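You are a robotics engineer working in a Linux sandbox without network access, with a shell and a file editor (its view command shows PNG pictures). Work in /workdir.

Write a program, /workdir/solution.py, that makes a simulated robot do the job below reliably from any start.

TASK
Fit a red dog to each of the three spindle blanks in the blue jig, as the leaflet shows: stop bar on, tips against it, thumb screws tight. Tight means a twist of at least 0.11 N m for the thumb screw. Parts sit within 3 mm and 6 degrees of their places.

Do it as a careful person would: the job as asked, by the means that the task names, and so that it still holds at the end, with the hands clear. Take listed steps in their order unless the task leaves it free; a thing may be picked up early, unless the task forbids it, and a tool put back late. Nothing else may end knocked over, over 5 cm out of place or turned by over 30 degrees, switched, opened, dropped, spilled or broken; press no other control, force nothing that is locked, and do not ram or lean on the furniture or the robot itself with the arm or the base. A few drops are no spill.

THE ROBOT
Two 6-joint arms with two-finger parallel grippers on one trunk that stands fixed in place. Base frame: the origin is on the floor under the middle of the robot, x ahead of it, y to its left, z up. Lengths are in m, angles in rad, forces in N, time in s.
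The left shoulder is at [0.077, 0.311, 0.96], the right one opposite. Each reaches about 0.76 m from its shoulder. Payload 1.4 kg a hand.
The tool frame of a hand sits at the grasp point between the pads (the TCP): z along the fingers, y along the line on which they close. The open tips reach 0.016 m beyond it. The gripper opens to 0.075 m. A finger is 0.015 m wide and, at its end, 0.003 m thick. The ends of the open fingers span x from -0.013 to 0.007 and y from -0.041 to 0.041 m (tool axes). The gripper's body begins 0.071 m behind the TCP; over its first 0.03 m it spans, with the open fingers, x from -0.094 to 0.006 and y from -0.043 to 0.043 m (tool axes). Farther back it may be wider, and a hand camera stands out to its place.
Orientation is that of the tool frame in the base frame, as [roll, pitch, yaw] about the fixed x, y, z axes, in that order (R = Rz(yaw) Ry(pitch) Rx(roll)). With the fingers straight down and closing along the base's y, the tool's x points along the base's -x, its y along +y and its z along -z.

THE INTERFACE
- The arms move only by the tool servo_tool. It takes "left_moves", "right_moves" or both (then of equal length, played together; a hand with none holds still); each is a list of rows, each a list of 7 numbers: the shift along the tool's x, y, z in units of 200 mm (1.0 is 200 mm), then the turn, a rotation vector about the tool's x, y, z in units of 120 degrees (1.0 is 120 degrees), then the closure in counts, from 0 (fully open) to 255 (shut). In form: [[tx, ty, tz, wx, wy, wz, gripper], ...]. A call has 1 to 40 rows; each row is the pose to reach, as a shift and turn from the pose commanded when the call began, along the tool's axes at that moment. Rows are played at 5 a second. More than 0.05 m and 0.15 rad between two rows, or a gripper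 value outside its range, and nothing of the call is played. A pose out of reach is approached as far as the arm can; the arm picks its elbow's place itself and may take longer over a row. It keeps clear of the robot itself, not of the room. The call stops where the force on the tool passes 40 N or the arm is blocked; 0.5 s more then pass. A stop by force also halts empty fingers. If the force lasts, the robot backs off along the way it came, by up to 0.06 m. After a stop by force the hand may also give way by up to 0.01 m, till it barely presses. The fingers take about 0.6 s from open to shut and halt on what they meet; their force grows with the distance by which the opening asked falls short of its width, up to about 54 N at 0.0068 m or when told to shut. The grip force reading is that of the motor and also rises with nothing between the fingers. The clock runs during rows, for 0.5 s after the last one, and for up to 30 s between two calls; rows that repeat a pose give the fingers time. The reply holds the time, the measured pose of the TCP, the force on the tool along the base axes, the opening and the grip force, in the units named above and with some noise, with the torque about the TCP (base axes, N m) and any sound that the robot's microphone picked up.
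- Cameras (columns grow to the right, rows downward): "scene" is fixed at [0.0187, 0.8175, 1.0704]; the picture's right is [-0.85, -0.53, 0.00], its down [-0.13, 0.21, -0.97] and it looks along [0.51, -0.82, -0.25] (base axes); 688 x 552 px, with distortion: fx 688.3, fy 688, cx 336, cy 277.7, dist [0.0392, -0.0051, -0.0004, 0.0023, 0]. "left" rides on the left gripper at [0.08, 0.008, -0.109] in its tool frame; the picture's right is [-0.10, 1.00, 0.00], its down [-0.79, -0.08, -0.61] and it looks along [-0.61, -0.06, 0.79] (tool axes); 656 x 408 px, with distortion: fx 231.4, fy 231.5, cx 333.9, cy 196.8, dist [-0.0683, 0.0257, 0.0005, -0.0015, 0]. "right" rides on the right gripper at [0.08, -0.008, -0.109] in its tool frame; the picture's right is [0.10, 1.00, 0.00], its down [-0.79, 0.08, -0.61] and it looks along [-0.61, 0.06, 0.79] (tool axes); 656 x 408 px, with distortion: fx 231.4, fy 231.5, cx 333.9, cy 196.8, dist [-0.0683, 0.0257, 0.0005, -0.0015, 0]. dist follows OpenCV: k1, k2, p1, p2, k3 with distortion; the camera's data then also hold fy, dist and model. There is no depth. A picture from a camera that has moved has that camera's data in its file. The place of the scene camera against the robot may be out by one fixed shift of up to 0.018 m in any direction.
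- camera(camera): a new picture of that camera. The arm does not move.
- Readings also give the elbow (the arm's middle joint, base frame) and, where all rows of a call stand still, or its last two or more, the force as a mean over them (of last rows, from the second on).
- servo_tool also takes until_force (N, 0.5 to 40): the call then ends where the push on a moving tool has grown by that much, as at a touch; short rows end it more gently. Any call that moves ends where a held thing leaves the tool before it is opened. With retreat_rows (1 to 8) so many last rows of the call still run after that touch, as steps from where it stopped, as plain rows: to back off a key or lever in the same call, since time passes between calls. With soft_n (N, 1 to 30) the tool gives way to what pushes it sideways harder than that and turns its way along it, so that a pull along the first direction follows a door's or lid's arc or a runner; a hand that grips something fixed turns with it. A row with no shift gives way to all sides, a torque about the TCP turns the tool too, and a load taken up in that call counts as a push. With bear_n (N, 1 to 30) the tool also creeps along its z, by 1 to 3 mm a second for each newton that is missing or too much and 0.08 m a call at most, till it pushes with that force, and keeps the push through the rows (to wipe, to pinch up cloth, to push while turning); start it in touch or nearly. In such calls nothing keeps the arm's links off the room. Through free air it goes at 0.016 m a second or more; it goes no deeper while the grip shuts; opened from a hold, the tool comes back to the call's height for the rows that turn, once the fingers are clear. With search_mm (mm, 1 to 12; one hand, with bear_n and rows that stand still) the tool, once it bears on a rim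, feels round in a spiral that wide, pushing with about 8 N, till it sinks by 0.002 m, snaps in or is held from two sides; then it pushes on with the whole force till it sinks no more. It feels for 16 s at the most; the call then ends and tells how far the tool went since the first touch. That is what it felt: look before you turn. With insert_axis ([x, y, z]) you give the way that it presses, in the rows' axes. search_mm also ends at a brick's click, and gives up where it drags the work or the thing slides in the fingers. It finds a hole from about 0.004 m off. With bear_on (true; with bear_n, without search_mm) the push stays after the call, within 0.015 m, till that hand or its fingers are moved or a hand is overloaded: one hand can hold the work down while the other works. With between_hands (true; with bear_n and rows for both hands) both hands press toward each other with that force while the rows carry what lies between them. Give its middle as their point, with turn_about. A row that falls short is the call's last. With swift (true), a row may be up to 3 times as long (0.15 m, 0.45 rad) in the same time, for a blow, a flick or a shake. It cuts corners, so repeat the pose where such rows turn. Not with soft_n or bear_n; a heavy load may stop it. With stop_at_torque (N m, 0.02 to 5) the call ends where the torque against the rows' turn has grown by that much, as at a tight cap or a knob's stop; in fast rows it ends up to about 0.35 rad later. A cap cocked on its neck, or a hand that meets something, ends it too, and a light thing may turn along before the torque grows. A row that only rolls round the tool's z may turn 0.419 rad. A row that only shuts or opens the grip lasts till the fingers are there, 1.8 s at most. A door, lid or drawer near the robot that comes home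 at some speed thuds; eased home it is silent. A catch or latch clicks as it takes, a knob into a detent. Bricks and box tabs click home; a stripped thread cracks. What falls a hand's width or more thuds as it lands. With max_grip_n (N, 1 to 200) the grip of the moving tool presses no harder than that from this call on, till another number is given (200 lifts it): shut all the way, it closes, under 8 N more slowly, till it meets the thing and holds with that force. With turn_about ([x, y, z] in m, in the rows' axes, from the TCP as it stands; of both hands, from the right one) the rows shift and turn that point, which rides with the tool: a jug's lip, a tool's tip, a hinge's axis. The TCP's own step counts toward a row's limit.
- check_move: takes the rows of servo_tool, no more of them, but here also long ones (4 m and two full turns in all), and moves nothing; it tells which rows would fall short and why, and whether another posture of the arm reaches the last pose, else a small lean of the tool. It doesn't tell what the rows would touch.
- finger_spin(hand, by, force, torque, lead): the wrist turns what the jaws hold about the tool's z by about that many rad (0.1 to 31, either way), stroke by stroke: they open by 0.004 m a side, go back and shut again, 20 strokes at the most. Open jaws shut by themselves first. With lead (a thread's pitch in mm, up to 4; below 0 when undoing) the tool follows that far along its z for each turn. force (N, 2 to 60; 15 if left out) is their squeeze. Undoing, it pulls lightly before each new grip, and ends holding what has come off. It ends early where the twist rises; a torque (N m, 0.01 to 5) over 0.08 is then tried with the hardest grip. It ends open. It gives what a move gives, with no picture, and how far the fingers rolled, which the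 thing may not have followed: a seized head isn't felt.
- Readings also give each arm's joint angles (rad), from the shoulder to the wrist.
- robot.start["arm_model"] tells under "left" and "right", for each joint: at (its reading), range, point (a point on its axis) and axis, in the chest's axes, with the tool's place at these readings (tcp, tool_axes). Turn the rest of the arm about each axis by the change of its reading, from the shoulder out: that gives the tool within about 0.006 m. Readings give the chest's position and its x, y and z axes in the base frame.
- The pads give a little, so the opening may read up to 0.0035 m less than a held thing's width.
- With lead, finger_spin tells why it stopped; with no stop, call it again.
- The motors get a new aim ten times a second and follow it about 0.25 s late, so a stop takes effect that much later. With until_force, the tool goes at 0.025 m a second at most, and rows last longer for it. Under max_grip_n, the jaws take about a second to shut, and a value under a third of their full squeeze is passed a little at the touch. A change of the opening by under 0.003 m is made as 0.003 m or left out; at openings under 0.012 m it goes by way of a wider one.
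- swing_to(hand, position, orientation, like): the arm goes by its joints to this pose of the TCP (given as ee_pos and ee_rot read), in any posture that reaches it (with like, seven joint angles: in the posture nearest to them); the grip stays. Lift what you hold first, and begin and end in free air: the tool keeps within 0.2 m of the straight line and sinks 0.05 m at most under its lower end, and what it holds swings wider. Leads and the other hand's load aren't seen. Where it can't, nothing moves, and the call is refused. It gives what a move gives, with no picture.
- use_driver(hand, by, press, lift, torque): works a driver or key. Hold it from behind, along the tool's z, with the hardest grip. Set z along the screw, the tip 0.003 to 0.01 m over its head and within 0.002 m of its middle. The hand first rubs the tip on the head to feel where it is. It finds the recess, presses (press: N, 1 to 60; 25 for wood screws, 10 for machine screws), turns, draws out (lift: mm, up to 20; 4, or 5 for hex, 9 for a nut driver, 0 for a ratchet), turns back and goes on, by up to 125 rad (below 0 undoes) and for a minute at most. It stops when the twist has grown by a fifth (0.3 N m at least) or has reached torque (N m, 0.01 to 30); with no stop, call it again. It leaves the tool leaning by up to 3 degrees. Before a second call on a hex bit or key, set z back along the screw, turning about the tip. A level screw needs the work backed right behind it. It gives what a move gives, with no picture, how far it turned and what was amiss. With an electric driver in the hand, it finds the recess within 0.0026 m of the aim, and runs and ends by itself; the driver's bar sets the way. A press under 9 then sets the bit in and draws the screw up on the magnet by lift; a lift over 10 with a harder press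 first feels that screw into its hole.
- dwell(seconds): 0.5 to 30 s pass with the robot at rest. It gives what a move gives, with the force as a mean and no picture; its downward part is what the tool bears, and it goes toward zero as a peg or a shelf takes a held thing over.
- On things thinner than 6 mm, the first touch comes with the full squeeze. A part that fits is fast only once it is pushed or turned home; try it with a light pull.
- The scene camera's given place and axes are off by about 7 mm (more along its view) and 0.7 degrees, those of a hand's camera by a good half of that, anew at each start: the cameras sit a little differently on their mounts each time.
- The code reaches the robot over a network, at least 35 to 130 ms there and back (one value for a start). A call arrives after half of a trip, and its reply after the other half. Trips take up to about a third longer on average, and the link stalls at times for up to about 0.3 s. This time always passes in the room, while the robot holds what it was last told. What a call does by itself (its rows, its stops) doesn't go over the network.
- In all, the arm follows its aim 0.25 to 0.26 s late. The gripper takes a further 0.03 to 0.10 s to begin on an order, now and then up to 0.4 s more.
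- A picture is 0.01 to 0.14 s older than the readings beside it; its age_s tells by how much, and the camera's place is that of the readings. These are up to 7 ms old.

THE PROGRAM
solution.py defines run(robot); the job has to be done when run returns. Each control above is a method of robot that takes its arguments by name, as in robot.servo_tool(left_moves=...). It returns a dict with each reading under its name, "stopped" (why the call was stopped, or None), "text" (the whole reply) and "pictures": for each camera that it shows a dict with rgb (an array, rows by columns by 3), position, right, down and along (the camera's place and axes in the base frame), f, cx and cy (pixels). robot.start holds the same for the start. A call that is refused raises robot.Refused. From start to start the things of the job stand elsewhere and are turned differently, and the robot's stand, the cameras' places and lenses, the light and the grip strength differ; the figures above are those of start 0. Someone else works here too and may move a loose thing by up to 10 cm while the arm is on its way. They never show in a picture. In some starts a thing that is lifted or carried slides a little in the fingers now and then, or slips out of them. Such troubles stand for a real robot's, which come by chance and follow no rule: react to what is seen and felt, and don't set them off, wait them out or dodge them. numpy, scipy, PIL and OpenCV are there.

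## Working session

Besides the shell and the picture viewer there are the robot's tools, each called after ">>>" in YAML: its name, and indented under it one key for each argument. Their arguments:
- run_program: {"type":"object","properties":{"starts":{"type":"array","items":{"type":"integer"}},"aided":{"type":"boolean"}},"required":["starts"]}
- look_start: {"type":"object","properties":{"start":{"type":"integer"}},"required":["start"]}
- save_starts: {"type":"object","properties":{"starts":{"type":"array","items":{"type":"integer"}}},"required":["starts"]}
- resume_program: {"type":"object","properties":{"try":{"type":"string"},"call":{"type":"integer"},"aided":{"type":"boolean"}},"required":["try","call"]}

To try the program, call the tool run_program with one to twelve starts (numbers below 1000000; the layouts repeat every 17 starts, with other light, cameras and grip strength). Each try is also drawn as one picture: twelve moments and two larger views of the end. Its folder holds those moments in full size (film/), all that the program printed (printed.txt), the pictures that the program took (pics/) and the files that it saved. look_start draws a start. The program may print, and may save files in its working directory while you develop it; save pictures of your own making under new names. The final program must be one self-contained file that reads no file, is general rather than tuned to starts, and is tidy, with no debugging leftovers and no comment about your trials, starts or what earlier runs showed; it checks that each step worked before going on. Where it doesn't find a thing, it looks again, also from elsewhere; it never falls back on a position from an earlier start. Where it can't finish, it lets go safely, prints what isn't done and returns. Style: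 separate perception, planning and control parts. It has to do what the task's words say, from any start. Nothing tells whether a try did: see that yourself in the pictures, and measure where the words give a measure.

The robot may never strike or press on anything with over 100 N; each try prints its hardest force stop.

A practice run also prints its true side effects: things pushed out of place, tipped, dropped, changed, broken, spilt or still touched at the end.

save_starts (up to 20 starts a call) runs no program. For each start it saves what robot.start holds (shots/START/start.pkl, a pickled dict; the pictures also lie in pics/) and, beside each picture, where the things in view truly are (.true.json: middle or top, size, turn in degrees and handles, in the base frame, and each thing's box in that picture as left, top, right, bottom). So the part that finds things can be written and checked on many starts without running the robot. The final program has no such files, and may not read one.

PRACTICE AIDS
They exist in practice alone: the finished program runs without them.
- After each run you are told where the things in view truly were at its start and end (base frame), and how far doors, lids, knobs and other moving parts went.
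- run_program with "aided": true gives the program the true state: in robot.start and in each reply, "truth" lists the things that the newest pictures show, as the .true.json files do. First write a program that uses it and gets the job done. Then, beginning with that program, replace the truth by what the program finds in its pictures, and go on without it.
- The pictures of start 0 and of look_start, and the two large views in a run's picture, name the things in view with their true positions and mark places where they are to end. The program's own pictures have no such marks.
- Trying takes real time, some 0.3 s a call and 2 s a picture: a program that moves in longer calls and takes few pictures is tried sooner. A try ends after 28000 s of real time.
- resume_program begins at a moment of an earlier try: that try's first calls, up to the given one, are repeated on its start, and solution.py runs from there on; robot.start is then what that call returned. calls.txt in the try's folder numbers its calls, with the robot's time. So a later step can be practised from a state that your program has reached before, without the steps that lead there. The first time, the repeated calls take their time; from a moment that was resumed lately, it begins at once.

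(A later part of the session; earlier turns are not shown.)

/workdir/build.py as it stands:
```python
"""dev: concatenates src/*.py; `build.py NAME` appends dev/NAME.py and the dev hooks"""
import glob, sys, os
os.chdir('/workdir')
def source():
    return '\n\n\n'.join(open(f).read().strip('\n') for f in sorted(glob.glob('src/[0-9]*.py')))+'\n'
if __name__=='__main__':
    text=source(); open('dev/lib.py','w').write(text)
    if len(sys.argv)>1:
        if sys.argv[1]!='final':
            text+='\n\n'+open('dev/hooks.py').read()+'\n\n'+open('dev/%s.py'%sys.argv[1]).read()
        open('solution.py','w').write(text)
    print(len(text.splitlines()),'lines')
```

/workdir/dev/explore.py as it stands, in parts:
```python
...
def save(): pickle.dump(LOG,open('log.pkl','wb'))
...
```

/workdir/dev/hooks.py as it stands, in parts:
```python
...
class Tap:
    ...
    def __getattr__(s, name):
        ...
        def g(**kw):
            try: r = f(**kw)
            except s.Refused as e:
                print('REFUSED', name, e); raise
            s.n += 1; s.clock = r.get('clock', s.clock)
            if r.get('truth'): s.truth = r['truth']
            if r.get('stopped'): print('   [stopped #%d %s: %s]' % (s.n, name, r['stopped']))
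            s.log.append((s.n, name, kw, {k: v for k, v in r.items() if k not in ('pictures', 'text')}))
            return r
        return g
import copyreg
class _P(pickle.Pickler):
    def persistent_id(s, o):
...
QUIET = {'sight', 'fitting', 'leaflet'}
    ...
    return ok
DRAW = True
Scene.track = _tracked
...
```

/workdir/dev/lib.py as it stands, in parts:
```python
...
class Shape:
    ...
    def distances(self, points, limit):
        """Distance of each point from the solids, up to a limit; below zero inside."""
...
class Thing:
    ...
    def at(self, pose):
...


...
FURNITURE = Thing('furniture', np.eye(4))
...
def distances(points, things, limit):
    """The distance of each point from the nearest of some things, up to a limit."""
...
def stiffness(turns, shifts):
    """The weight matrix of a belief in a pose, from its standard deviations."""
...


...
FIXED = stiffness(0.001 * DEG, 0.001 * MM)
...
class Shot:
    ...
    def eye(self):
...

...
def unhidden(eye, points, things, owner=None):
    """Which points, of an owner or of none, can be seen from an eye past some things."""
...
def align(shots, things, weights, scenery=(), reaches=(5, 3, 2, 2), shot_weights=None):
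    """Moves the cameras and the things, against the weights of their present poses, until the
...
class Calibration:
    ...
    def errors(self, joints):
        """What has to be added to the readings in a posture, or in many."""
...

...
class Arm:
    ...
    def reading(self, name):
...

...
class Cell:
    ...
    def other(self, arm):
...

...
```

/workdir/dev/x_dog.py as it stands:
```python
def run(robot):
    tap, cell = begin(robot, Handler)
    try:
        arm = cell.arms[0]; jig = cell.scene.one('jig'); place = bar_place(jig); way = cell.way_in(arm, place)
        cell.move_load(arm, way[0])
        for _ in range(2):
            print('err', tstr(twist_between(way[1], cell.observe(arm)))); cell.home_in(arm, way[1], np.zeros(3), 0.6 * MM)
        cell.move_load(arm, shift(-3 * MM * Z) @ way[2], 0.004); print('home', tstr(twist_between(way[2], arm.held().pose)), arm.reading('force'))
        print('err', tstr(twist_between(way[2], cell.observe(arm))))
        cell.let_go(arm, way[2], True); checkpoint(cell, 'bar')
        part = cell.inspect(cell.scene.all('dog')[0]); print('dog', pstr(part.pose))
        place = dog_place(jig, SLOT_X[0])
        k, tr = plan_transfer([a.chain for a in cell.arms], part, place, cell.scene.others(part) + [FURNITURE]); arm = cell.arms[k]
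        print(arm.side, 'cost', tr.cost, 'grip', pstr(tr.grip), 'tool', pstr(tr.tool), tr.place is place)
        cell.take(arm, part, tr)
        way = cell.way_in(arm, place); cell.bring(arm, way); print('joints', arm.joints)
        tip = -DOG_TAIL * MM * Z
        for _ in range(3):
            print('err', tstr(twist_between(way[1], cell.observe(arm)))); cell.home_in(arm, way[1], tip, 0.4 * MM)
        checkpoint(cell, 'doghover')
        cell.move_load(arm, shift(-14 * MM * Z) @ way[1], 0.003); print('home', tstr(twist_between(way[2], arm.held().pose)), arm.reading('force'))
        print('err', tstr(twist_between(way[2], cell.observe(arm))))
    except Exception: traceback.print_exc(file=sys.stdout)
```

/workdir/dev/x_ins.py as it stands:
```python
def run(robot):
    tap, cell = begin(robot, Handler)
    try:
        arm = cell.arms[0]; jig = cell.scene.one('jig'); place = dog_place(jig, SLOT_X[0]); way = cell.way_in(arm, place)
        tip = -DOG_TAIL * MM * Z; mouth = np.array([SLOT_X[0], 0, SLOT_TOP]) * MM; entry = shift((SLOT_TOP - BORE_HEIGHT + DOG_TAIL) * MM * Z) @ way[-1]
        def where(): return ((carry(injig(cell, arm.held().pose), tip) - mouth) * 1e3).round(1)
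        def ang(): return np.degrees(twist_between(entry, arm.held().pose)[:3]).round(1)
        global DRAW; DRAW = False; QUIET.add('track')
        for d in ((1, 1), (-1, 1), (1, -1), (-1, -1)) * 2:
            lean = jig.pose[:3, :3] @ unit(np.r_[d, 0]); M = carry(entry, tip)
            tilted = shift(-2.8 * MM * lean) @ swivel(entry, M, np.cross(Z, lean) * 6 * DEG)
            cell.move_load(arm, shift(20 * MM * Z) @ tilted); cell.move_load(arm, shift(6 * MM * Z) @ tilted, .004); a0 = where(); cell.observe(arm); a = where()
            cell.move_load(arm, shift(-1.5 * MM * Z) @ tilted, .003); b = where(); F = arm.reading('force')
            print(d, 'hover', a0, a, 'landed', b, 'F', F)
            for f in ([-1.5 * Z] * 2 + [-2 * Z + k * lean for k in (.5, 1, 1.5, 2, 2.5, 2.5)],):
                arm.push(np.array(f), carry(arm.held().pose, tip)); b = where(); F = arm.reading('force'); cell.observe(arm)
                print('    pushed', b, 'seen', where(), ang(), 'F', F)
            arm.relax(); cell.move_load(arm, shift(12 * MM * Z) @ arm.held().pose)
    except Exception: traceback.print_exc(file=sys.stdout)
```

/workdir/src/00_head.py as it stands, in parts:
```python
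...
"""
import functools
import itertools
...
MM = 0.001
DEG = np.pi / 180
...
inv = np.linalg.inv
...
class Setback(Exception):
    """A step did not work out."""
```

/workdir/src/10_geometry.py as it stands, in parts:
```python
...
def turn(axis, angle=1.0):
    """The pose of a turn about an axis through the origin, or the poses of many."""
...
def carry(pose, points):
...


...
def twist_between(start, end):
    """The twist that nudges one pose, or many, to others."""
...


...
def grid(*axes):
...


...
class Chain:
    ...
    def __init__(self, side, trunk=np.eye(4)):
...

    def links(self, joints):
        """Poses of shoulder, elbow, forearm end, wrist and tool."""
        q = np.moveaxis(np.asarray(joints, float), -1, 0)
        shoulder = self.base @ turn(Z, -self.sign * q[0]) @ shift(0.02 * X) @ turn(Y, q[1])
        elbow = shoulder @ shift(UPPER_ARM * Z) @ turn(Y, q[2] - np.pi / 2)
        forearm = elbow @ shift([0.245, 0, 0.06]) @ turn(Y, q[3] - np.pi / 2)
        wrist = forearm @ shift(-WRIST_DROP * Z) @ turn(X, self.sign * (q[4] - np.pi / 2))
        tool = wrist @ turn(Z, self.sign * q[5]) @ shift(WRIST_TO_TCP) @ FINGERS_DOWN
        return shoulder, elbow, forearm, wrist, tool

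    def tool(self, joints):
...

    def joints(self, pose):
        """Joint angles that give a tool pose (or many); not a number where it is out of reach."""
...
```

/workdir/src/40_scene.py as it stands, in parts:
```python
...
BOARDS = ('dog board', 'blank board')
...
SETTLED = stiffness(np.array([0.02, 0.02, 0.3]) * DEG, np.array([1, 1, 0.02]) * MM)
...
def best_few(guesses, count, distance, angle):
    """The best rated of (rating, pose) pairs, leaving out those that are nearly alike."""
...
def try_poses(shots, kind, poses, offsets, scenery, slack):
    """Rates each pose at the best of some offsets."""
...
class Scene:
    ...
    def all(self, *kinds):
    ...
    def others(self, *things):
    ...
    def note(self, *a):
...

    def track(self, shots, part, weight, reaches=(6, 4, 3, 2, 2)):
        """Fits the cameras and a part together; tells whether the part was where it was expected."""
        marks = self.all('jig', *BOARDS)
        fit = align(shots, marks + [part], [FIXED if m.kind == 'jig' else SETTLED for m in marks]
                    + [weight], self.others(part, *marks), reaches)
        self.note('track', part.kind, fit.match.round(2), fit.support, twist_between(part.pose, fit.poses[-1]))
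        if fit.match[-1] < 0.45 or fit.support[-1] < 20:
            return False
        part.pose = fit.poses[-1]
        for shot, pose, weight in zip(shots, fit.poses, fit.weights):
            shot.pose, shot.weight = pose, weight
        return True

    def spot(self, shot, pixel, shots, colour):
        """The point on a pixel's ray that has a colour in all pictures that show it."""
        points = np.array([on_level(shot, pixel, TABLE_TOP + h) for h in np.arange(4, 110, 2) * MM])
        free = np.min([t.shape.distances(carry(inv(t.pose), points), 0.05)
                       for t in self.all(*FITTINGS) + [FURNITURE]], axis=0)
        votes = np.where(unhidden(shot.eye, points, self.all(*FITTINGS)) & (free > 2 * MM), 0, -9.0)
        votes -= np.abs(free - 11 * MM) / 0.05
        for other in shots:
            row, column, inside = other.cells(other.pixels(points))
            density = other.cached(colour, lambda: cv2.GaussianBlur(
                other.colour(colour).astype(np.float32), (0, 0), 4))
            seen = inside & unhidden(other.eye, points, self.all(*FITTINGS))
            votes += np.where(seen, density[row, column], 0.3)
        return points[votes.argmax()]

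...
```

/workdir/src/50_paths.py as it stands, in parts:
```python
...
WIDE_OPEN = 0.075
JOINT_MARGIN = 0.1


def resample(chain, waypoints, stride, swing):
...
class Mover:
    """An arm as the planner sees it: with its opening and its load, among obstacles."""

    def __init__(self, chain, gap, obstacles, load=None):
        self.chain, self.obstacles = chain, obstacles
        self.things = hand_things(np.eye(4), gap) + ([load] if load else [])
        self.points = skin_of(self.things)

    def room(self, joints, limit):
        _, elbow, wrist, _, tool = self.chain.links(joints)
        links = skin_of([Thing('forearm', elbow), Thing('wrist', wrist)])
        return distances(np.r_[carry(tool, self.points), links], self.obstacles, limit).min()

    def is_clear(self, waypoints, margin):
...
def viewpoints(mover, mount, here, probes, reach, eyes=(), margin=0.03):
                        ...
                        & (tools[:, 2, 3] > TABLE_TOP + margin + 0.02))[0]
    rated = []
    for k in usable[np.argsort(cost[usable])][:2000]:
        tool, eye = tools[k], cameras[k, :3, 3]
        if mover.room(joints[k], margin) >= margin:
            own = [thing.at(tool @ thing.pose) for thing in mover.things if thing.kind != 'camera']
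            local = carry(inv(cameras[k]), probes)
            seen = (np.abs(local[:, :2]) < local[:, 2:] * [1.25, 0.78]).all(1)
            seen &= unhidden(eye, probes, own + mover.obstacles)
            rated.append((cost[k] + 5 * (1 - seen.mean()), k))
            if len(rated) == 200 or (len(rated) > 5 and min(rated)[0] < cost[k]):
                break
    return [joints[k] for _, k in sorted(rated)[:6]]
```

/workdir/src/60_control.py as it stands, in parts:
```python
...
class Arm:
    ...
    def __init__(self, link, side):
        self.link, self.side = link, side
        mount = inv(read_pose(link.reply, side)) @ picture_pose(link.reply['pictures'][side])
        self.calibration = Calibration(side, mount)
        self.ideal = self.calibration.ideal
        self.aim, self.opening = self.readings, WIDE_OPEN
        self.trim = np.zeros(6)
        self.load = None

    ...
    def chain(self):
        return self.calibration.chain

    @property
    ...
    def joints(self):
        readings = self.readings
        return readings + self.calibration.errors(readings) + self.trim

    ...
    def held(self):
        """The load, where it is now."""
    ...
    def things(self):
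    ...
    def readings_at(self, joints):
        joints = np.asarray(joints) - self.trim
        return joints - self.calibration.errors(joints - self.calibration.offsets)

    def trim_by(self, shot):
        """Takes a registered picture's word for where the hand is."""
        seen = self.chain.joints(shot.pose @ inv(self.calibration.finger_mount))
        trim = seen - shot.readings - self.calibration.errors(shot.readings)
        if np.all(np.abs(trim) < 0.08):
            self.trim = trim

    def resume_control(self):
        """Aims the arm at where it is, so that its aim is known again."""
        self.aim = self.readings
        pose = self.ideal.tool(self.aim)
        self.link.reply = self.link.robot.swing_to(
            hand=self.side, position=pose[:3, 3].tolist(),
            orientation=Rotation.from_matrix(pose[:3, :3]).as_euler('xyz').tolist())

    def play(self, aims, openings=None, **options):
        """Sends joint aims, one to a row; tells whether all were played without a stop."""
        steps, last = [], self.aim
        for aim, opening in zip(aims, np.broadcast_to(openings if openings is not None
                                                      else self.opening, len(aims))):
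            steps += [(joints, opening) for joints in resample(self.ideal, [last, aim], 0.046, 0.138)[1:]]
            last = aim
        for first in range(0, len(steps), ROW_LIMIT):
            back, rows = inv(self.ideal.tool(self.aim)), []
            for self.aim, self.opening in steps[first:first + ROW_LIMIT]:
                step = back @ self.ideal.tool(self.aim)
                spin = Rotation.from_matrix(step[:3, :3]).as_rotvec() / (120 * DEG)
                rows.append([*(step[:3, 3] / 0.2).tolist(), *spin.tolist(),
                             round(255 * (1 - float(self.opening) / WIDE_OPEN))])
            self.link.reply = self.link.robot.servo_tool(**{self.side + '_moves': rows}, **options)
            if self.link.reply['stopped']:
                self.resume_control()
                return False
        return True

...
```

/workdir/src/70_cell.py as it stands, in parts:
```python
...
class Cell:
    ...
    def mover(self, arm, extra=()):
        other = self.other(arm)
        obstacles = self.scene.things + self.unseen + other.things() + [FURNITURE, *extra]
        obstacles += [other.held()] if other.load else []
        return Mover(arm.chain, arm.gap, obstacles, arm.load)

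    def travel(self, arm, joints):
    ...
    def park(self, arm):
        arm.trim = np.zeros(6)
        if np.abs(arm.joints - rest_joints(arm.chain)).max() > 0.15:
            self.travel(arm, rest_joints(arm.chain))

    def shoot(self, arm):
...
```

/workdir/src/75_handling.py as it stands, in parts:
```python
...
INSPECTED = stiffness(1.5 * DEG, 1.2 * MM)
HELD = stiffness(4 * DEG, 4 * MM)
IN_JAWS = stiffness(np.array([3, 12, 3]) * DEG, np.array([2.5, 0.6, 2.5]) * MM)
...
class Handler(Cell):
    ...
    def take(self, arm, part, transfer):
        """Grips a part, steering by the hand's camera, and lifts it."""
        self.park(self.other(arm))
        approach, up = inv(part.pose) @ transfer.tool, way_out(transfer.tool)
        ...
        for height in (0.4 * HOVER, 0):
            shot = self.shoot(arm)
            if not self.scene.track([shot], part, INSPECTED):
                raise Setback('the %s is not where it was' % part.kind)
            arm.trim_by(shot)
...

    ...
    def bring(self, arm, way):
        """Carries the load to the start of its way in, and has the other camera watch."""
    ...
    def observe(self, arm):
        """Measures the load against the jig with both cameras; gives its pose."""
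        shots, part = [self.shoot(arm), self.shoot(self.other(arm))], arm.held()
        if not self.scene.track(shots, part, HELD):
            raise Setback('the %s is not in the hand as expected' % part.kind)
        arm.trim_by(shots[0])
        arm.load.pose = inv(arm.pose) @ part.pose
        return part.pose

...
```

```bash
cd /workdir && python3 - <<'E'
p='dev/hooks.py'; s=open(p).read()
s=s.replace('''            if r.get('stopped'): print('   [stopped #%d %s: %s]' % (s.n, name, r['stopped']))
''','''            odd = [l for l in r.get('text', '').split('\\n') if l.strip() and name != 'camera' and not l.startswith(('left_', 'right_', 'clock', 'chest')) and 'joints allow a turn' not in l]
            if odd or r.get('stopped'): print('   [#%d %s: %s]' % (s.n, name, ' | '.join(odd)[:300] or r['stopped']))
''')
open(p,'w').write(s)
p='dev/x_ins.py'; s=open(p).read()
s=s.replace("print(d, 'hover', a0, a, 'landed', b, 'F', F)","print(d, 'hover', a0, a, 'landed', b, 'F', F, 'q', arm.joints, 'trim', (arm.trim*1e3).round(), 'lag', ((arm.aim-arm.readings)*1e3).round(), 'other', cell.other(arm).reading('force'))").replace("(-1, -1)) * 2","(-1, -1))").replace("DRAW = False; QUIET.add('track')","DRAW = True")
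open(p,'w').write(s)
E
python3 build.py x_ins
```

```text
2170 lines
```

>>> resume_program:
  try: "016_start0"
  call: 171

```text
start 0: the program ran to its end; ended at 376 s after 40 calls; force stops 0; side effects: carrier is still touched; picture: runs/021_start0/film.png
truly, at the start (base frame, m): stop bar middle [0.605, 0.275, 0.761], turned -4.0 degrees; carrier dog middle [0.54, 0.34, 0.784], turned -94.0 degrees; spindle blank middle [0.517, -0.192, 0.77], turned 147.0 degrees; carrier dog middle [0.535, 0.28, 0.784], turned -94.0 degrees; spindle blank middle [0.565, -0.206, 0.77], turned 73.0 degrees; carrier dog middle [0.531, 0.221, 0.784], turned -94.0 degrees; spindle blank middle [0.613, -0.22, 0.77], turned 0.0 degrees; thumb screw middle [0.421, 0.458, 0.751], turned 104.0 degrees; thumb screw middle [0.38, 0.369, 0.751], turned -44.0 degrees; thumb screw middle [0.383, 0.175, 0.751], turned -163.0 degrees; dog board middle [0.535, 0.28, 0.763], turned -94.0 degrees
truly, at the end (base frame, m): stop bar middle [0.54, 0.114, 0.795], turned 91.0 degrees; carrier dog middle [0.54, 0.34, 0.784], turned -94.0 degrees; spindle blank middle [0.517, -0.192, 0.77], turned 147.0 degrees; carrier dog middle [0.563, 0.122, 0.858], turned -91.0 degrees; spindle blank middle [0.565, -0.206, 0.77], turned 73.0 degrees; carrier dog middle [0.531, 0.221, 0.784], turned -94.0 degrees; spindle blank middle [0.613, -0.22, 0.77], turned 0.0 degrees; thumb screw middle [0.421, 0.458, 0.751], turned 104.0 degrees; thumb screw middle [0.38, 0.369, 0.751], turned -44.0 degrees; thumb screw middle [0.383, 0.175, 0.751], turned -163.0 degrees; dog board middle [0.535, 0.28, 0.763], turned -94.0 degrees; dog fitting leaflet middle [0.8, 0.161, 0.873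], turned -79.0 degrees; blank board middle [0.565, -0.206, 0.755], turned -107.0 degrees
resumed /workdir/runs/016_start0/ck_171_doghover.pkl clock 335.7
#175 track dog [0.86 0.97 0.98 0.89] [1098.  481.  175.  241.] rot [ 0.14 -0.15 -0.07] mm [-2.5  -1.43 -0.55]
(1, 1) hover [-2.9 -1.1  0.7] [-5.3 -2.3  0.2] landed [-0.3 -3.8 -0.1] F [-0.1  0.8 -0.8] q [0.37 1.06 0.85 0.83 1.66 0.42] trim [  4. -36.  68. -47.   1.  -0.] lag [ -4.   6.  -1. -10.  -5.  -5.] other [-1.  -0.7  0.5]
#179 track dog [0.87 0.97 0.58 0.96] [1068.  465.  155.  217.] rot [-0.39  0.68 -0.33] mm [-0.74 -1.57  0.28]
    pushed [ 1.2  1.8 -3.4] seen [-0.1 -0.  -3. ] [-3.8  4.6  0.1] F [-0.9 -1.9  1.1]
#185 track dog [0.87 0.95 0.97 0.64] [1032.  458.  142.  196.] rot [-0.26  9.09 -1.68] mm [6.34 1.52 0.05]
(-1, 1) hover [ 2.  -3.5  7. ] [ 1.1 -2.1  7.1] landed [ 4.3 -2.6  0.5] F [ 0.7 -0.4 -0.8] q [0.42 0.78 1.48 0.2  1.83 0.44] trim [  1. -13.  22. -25.   4.  -1.] lag [  4. -17.  11. -14.  10.   1.] other [-0.6 -0.2 -0.6]
#189 track dog [0.6  0.92 0.79 0.65] [1022.  453.   92.  227.] rot [ 1.79 -1.04 -3.05] mm [ 2.72 -0.69  0.55]
    pushed [ 3.   1.  -2.2] seen [ 6.4  1.4 -1.7] [-2.5 -5.1 -2.9] F [ 0.5 -1.3  3.6]
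#195 track dog [0.9  0.97 1.   0.96] [1024.  498.   88.  237.] rot [-0.22 -7.51  3.43] mm [-3.11  1.28  0.83]
(1, -1) hover [-2.5  1.9  4.7] [0.1 2.9 5.4] landed [-1.2  0.5  0.1] F [-2.5  0.8  1. ] q [0.43 1.11 0.75 0.91 1.83 0.42] trim [ -0. -15.  27. -28.   2.  -4.] lag [ -5.  13. -13.   8.  -8.  -8.] other [ 0.  -0.8  1.1]
   [#197 servo_tool: left hand out of reach, approached as far as the arm can: row 1 (row 1: the arm would meet the other arm; short by 0.006 m and 0.017 rad)]
#199 track dog [0.9  0.96 0.96 0.74] [1068.  480.  136.  227.] rot [-0.05 -1.66  1.68] mm [-0.37  0.07 -1.15]
    pushed [-1.3  0.3  1. ] seen [-0.5  0.2 -0.2] [4.1 2.6 1.9] F [-4.1  2.1  0.9]
#205 track dog [0.86 0.97 0.98 0.95] [1096.  490.  133.  331.] rot [ 0.13 -0.1  -0.99] mm [-0.98 -1.44  1.75]
(-1, -1) hover [-3.8 17.1 16.9] [-4.6 15.7 18.7] landed [ 2.1 14.8 16.8] F [-1.3 -1.4  6.6] q [0.43 0.92 1.08 0.67 1.9  0.37] trim [  3. -18.  32. -31.   2.  -3.] lag [ 10.  38.  20. -60. -29.  34.] other [-0.6 -0.2  0.6]
#209 track dog [0.87 0.97 0.95 0.95] [1089.  495.  123.  330.] rot [ 0.41 -0.26  0.4 ] mm [1.51 2.72 1.6 ]
    pushed [-7.8 16.8 17.5] seen [-6.  19.9 19.2] [ 7.8 -2.7 -0.9] F [ 1.4 -1.   5.3]
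```

```bash
cd /workdir && python3 - <<'E'
p='src/10_geometry.py'; s=open(p).read()
s=s.replace('''    def links(self, joints):''','''    def moved(self, pose):
        chain = copy.copy(self)
        chain.base = pose @ self.base
        return chain

    def links(self, joints):''')
open(p,'w').write(s)
p='src/00_head.py'; s=open(p).read()
s=s.replace("import functools","import copy\nimport functools")
open(p,'w').write(s)
p='src/60_control.py'; s=open(p).read()
s=s.replace("self.trim = np.zeros(6)","self.trim = np.eye(4)")
s=s.replace("        return self.calibration.chain\n","        return self.calibration.chain.moved(self.trim)\n")
s=s.replace("return readings + self.calibration.errors(readings) + self.trim","return readings + self.calibration.errors(readings)")
s=s.replace('''        joints = np.asarray(joints) - self.trim
''','')
a=s.index("        seen = self.chain.joints(shot.pose"); b=s.index("    def resume_control")
s=s[:a]+'''        joints = shot.readings + self.calibration.errors(shot.readings)
        self.trim = shot.pose @ inv(self.calibration.chain.tool(joints) @ self.calibration.finger_mount)

'''+s[b:]
s=s.replace("            if self.link.reply['stopped']:","            if self.link.reply['stopped'] or 'out of reach' in self.link.reply['text']:")
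open(p,'w').write(s)
p='src/70_cell.py'; s=open(p).read()
s=s.replace("arm.trim = np.zeros(6)","arm.trim = np.eye(4)")
s=s.replace('''        other = self.other(arm)
        obstacles = self.scene.things + self.unseen + other.things() + [FURNITURE, *extra]
        obstacles += [other.held()] if other.load else []
        return Mover(arm.chain, arm.gap, obstacles, arm.load)
''','''        other = self.other(arm)
        shunned = other.things() + list(extra) + ([other.held()] if other.load else [])
        return Mover(arm.chain, arm.gap, self.scene.things + self.unseen + [FURNITURE], shunned, arm.load)
''')
open(p,'w').write(s)
p='src/50_paths.py'; s=open(p).read()
s=s.replace('''    def __init__(self, chain, gap, obstacles, load=None):
        self.chain, self.obstacles = chain, obstacles
''','''    def __init__(self, chain, gap, obstacles, other_arm, load=None):
        self.chain, self.obstacles, self.other_arm = chain, obstacles, other_arm
''')
s=s.replace('''        return distances(np.r_[carry(tool, self.points), links], self.obstacles, limit).min()
''','''        points = np.r_[carry(tool, self.points), links]
        return min(distances(points, self.obstacles, limit).min(),
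                   distances(points, self.other_arm, limit + 2 * ARMS_APART).min() - ARMS_APART)
''')
s=s.replace("JOINT_MARGIN = 0.1\n","JOINT_MARGIN = 0.1\nARMS_APART = 0.035\n")
s=s.replace("unhidden(eye, probes, own + mover.obstacles)","unhidden(eye, probes, own + mover.obstacles + mover.other_arm)")
open(p,'w').write(s)

p='src/40_scene.py'; s=open(p).read()
a=s.index("    def track("); b=s.index("    def spot(")
s=s[:a]+'''    def locate(self, shots, scenery=()):
        """Corrects the camera poses by the jig and the boards."""
        marks = self.all('jig', *BOARDS)
        fit = align(shots, marks, [FIXED if m.kind == 'jig' else SETTLED for m in marks],
                    self.others(*marks) + list(scenery))
        for shot, pose, weight in zip(shots, fit.poses, fit.weights):
            shot.pose, shot.weight = pose, weight

    def track(self, shots, part, weight, others=()):
        """Fits a part from where it is expected, else from the best of some other poses."""
        scenery = self.others(part)
        fits = [align(shots, [part], [weight], scenery, (3, 3, 2, 2))]
        if fits[0].match[0] < 0.85:
            near = np.arange(-6, 7, 1.5) * MM
            guesses = try_poses(shots, part.kind, [part.pose, *others], grid(near, near, near), scenery, 1)
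            fits += [align(shots, [part.at(pose)], [weight], scenery, (3, 3, 2, 2))
                     for pose in best_few(guesses, 4, 0.002, 3 * DEG)]
        fit = max(fits, key=lambda fit: fit.match[0] * fit.support[0] / (fit.support[0] + 10))
        self.note('track', part.kind, [(f.match[0].round(2), f.support[0]) for f in fits], twist_between(part.pose, fit.poses[-1]))
        if fit.match[0] < 0.5 or fit.support[0] < 20:
            return False
        part.pose = fit.poses[-1]
        for shot, pose in zip(shots, fit.poses):
            shot.pose = pose
        return True

'''+s[b:]
open(p,'w').write(s)

p='src/75_handling.py'; s=open(p).read()
s=s.replace("HELD = stiffness(4 * DEG, 4 * MM)","HELD = stiffness(2 * DEG, 2 * MM)")
s=s.replace('''            shot = self.shoot(arm)
            if not self.scene.track([shot], part, INSPECTED):''','''            shot = self.shoot(arm)
            self.scene.locate([shot])
            if not self.scene.track([shot], part, INSPECTED):''')
s=s.replace('''        shots, part = [self.shoot(arm), self.shoot(self.other(arm))], arm.held()
        if not self.scene.track(shots, part, HELD):
            raise Setback('the %s is not in the hand as expected' % part.kind)
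        arm.trim_by(shots[0])
''','''        shots = [self.shoot(arm), self.shoot(self.other(arm))]
        self.scene.locate(shots, [arm.held()])
        arm.trim_by(shots[0])
        shots[1].bystanders, part = arm.things(), arm.held()
        slipped = arm.pose @ turn(Y, np.arange(-20, 21, 4) * DEG) @ arm.load.pose
        if not self.scene.track(shots, part, HELD, slipped):
            raise Setback('the %s is not in the hand as expected' % part.kind)
''')
open(p,'w').write(s)
p='dev/x_ins.py'; s=open(p).read()
s=s.replace(", 'trim', (arm.trim*1e3).round(), 'lag', ((arm.aim-arm.readings)*1e3).round(), 'other', cell.other(arm).reading('force'))",")").replace("(-1, -1))","(-1, -1)) * 2")
s=s.replace("        arm = cell.arms[0];","        for a in cell.arms: a.trim = np.eye(4)\n        arm = cell.arms[0];")
s=s.replace("        def where()","        cell.bring(arm, way)\n        def where()")
open(p,'w').write(s)
E
python3 build.py x_ins
```

```text
2194 lines
```

>>> resume_program:
  try: "016_start0"
  call: 171

```text
start 0: the program ran to its end; ended at 402 s after 39 calls; force stops 0; side effects: carrier is still touched; picture: runs/022_start0/film.png
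truly, at the start (base frame, m): stop bar middle [0.605, 0.275, 0.761], turned -4.0 degrees; carrier dog middle [0.54, 0.34, 0.784], turned -94.0 degrees; spindle blank middle [0.517, -0.192, 0.77], turned 147.0 degrees; carrier dog middle [0.535, 0.28, 0.784], turned -94.0 degrees; spindle blank middle [0.565, -0.206, 0.77], turned 73.0 degrees; carrier dog middle [0.531, 0.221, 0.784], turned -94.0 degrees; spindle blank middle [0.613, -0.22, 0.77], turned 0.0 degrees; thumb screw middle [0.421, 0.458, 0.751], turned 104.0 degrees; thumb screw middle [0.38, 0.369, 0.751], turned -44.0 degrees; thumb screw middle [0.383, 0.175, 0.751], turned -163.0 degrees; dog board middle [0.535, 0.28, 0.763], turned -94.0 degrees
truly, at the end (base frame, m): stop bar middle [0.54, 0.114, 0.795], turned 90.0 degrees; carrier dog middle [0.54, 0.34, 0.784], turned -94.0 degrees; spindle blank middle [0.517, -0.192, 0.77], turned 147.0 degrees; carrier dog middle [0.639, 0.072, 0.876], turned -83.0 degrees; spindle blank middle [0.565, -0.206, 0.77], turned 73.0 degrees; carrier dog middle [0.531, 0.221, 0.784], turned -94.0 degrees; spindle blank middle [0.613, -0.22, 0.77], turned 0.0 degrees; thumb screw middle [0.421, 0.458, 0.751], turned 104.0 degrees; thumb screw middle [0.38, 0.369, 0.751], turned -44.0 degrees; thumb screw middle [0.383, 0.175, 0.751], turned -163.0 degrees; dog fitting leaflet middle [0.8, 0.161, 0.873], turned -79.0 degrees; blank board middle [0.565, -0.206, 0.755], turned -107.0 degrees; dog board middle [0.535, 0.28, 0.763], turned -94.0 degrees
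resumed /workdir/runs/016_start0/ck_171_doghover.pkl clock 335.7
#180 track dog ((0.93 254)) rot [-0.03 -0.39  0.34] mm [-0.13 -0.16  0.08]
(1, 1) hover [-2.6 -1.5  0.7] [-3.8 -3.3  1. ] landed [-1.3 -3.1  0.7] F [-3.3  1.6 -0.8] q [0.37 1.09 0.78 0.89 1.66 0.41]
#184 track dog ((0.81 209) (0.79 217) (0.91 203) (0.85 203) (0.63 246)) rot [ 0.15  0.65 -0.29] mm [-3.26  0.15  1.38]
    pushed [ 1.4  1.5 -4. ] seen [ 0.8  4.1 -3.7] [-3.8  4.2 -0.1] F [-4.2 -0.9  0.3]
#190 track dog ((0.72 318) (0.92 331) (0.94 326) (0.88 326) (0.94 328)) rot [-0.14 -0.6  -0.52] mm [ 3.37 -0.02 -0.79]
(-1, 1) hover [ 2.2 -1.3  5.4] [ 6.3 -2.4  7.4] landed [ 3.7 -3.5  1.3] F [ 1.6 -0.5  1.1] q [0.39 0.9  1.19 0.54 1.74 0.43]
#194 track dog ((0.92 259)) rot [ 0.45  1.55 -0.59] mm [-1.17 -0.13  0.26]
    pushed [ 2.   1.2 -1.2] seen [ 1.8  2.3 -1.9] [-3.4 -3.4 -0.6] F [ 2.9 -1.3  3.3]
#200 track dog ((0.77 245) (0.79 277) (0.8 261) (0.75 210) (0.73 249)) rot [ 0.61 -0.65 -3.56] mm [-4.66 -0.94  4.13]
(1, -1) hover [-1.7  2.4  3.2] [-8.1  1.2  5.2] landed [ 1.5 -0.6  3.2] F [-3.9  1.9 -1.5] q [0.41 1.22 0.53 1.05 1.82 0.49]
#204 track dog ((0.72 254) (0.66 236) (0.7 228) (0.54 280) (0.72 257)) rot [-1.37  1.3  -0.43] mm [-1.79  0.84 -0.05]
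    pushed [ 2.1 -5.4  0.5] seen [-0.6 -5.8  1.9] [ 2.2  4.3 -0.2] F [ 0.8 -1.1  5.2]
#210 track dog ((0.57 233) (0.62 193) (0.59 214) (0.55 225) (0.59 205)) rot [  2.12 -16.65   0.1 ] mm [ 7.64  0.2  -2.47]
Traceback (most recent call last):
  File "solution.py", line 2188, in run
    cell.move_load(arm, shift(-1.5 * MM * Z) @ tilted, .003); b = where(); F = arm.reading('force')
    ~~~~~~~~~~~~~~^^^^^^^^^^^^^^^^^^^^^^^^^^^^^^^^^^^^^^^^^^
  File "solution.py", line 2054, in move_load
    arm.slide(pose @ inv(arm.load.pose), stride)
    ~~~~~~~~~^^^^^^^^^^^^^^^^^^^^^^^^^^^^^^^^^^^
  File "solution.py", line 1813, in slide
    self.glide([pose], stride)
    ~~~~~~~~~~^^^^^^^^^^^^^^^^
  File "solution.py", line 1810, in glide
    self.follow(self.joints_for(np.concatenate(path)), stride, 12 * stride)
                ~~~~~~~~~~~~~~~^^^^^^^^^^^^^^^^^^^^^^
  File "solution.py", line 1804, in joints_for
    raise Setback('out of the %s arm\'s reach' % self.side)
job_state.Setback: out of the left arm's reach
```

```bash
cd /workdir && head -c 1500 runs/022_start0/printed.txt
```

```text
resumed /workdir/runs/016_start0/ck_171_doghover.pkl clock 335.7
#180 track dog ((0.93 254)) rot [-0.03 -0.39  0.34] mm [-0.13 -0.16  0.08]
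(1, 1) hover [-2.6 -1.5  0.7] [-3.8 -3.3  1. ] landed [-1.3 -3.1  0.7] F [-3.3  1.6 -0.8] q [0.37 1.09 0.78 0.89 1.66 0.41]
#184 track dog ((0.81 209) (0.79 217) (0.91 203) (0.85 203) (0.63 246)) rot [ 0.15  0.65 -0.29] mm [-3.26  0.15  1.38]
    pushed [ 1.4  1.5 -4. ] seen [ 0.8  4.1 -3.7] [-3.8  4.2 -0.1] F [-4.2 -0.9  0.3]
#190 track dog ((0.72 318) (0.92 331) (0.94 326) (0.88 326) (0.94 328)) rot [-0.14 -0.6  -0.52] mm [ 3.37 -0.02 -0.79]
(-1, 1) hover [ 2.2 -1.3  5.4] [ 6.3 -2.4  7.4] landed [ 3.7 -3.5  1.3] F [ 1.6 -0.5  1.1] q [0.39 0.9  1.19 0.54 1.74 0.43]
#194 track dog ((0.92 259)) rot [ 0.45  1.55 -0.59] mm [-1.17 -0.13  0.26]
    pushed [ 2.   1.2 -1.2] seen [ 1.8  2.3 -1.9] [-3.4 -3.4 -0.6] F [ 2.9 -1.3  3.3]
#200 track dog ((0.77 245) (0.79 277) (0.8 261) (0.75 210) (0.73 249)) rot [ 0.61 -0.65 -3.56] mm [-4.66 -0.94  4.13]
(1, -1) hover [-1.7  2.4  3.2] [-8.1  1.2  5.2] landed [ 1.5 -0.6  3.2] F [-3.9  1.9 -1.5] q [0.41 1.22 0.53 1.05 1.82 0.49]
#204 track dog ((0.72 254) (0.66 236) (0.7 228) (0.54 280) (0.72 257)) rot [-1.37  1.3  -0.43] mm [-1.79  0.84 -0.05]
    pushed [ 2.1 -5.4  0.5] seen [-0.6 -5.8  1.9] [ 2.2  4.3 -0.2] F [ 0.8 -1.1  5.2]
#210 track dog ((0.57 233) (0.62 193) (0.59 214) (0.55 225) (0.59 205)) rot [  2.12 -16.65   0.1 ] mm [ 7.64  0.2  -2.47]
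Traceback (most recent call last):
  File "solution.py", 
```

```bash
cd /workdir && cd runs/022_start0 && ls && python3 -c "
from PIL import Image
W=Image.new('RGB',(1080,1620))
for k,n in enumerate((180,184,200)): W.paste(Image.open('tr_%d.png'%n),(0,540*k))
W.save('/tmp/m.png')"
```

```text
calls.txt
film
film.png
pics
printed.txt
solution.py
tr_180.png
tr_184.png
tr_190.png
tr_194.png
tr_200.png
tr_204.png
tr_210.png
```

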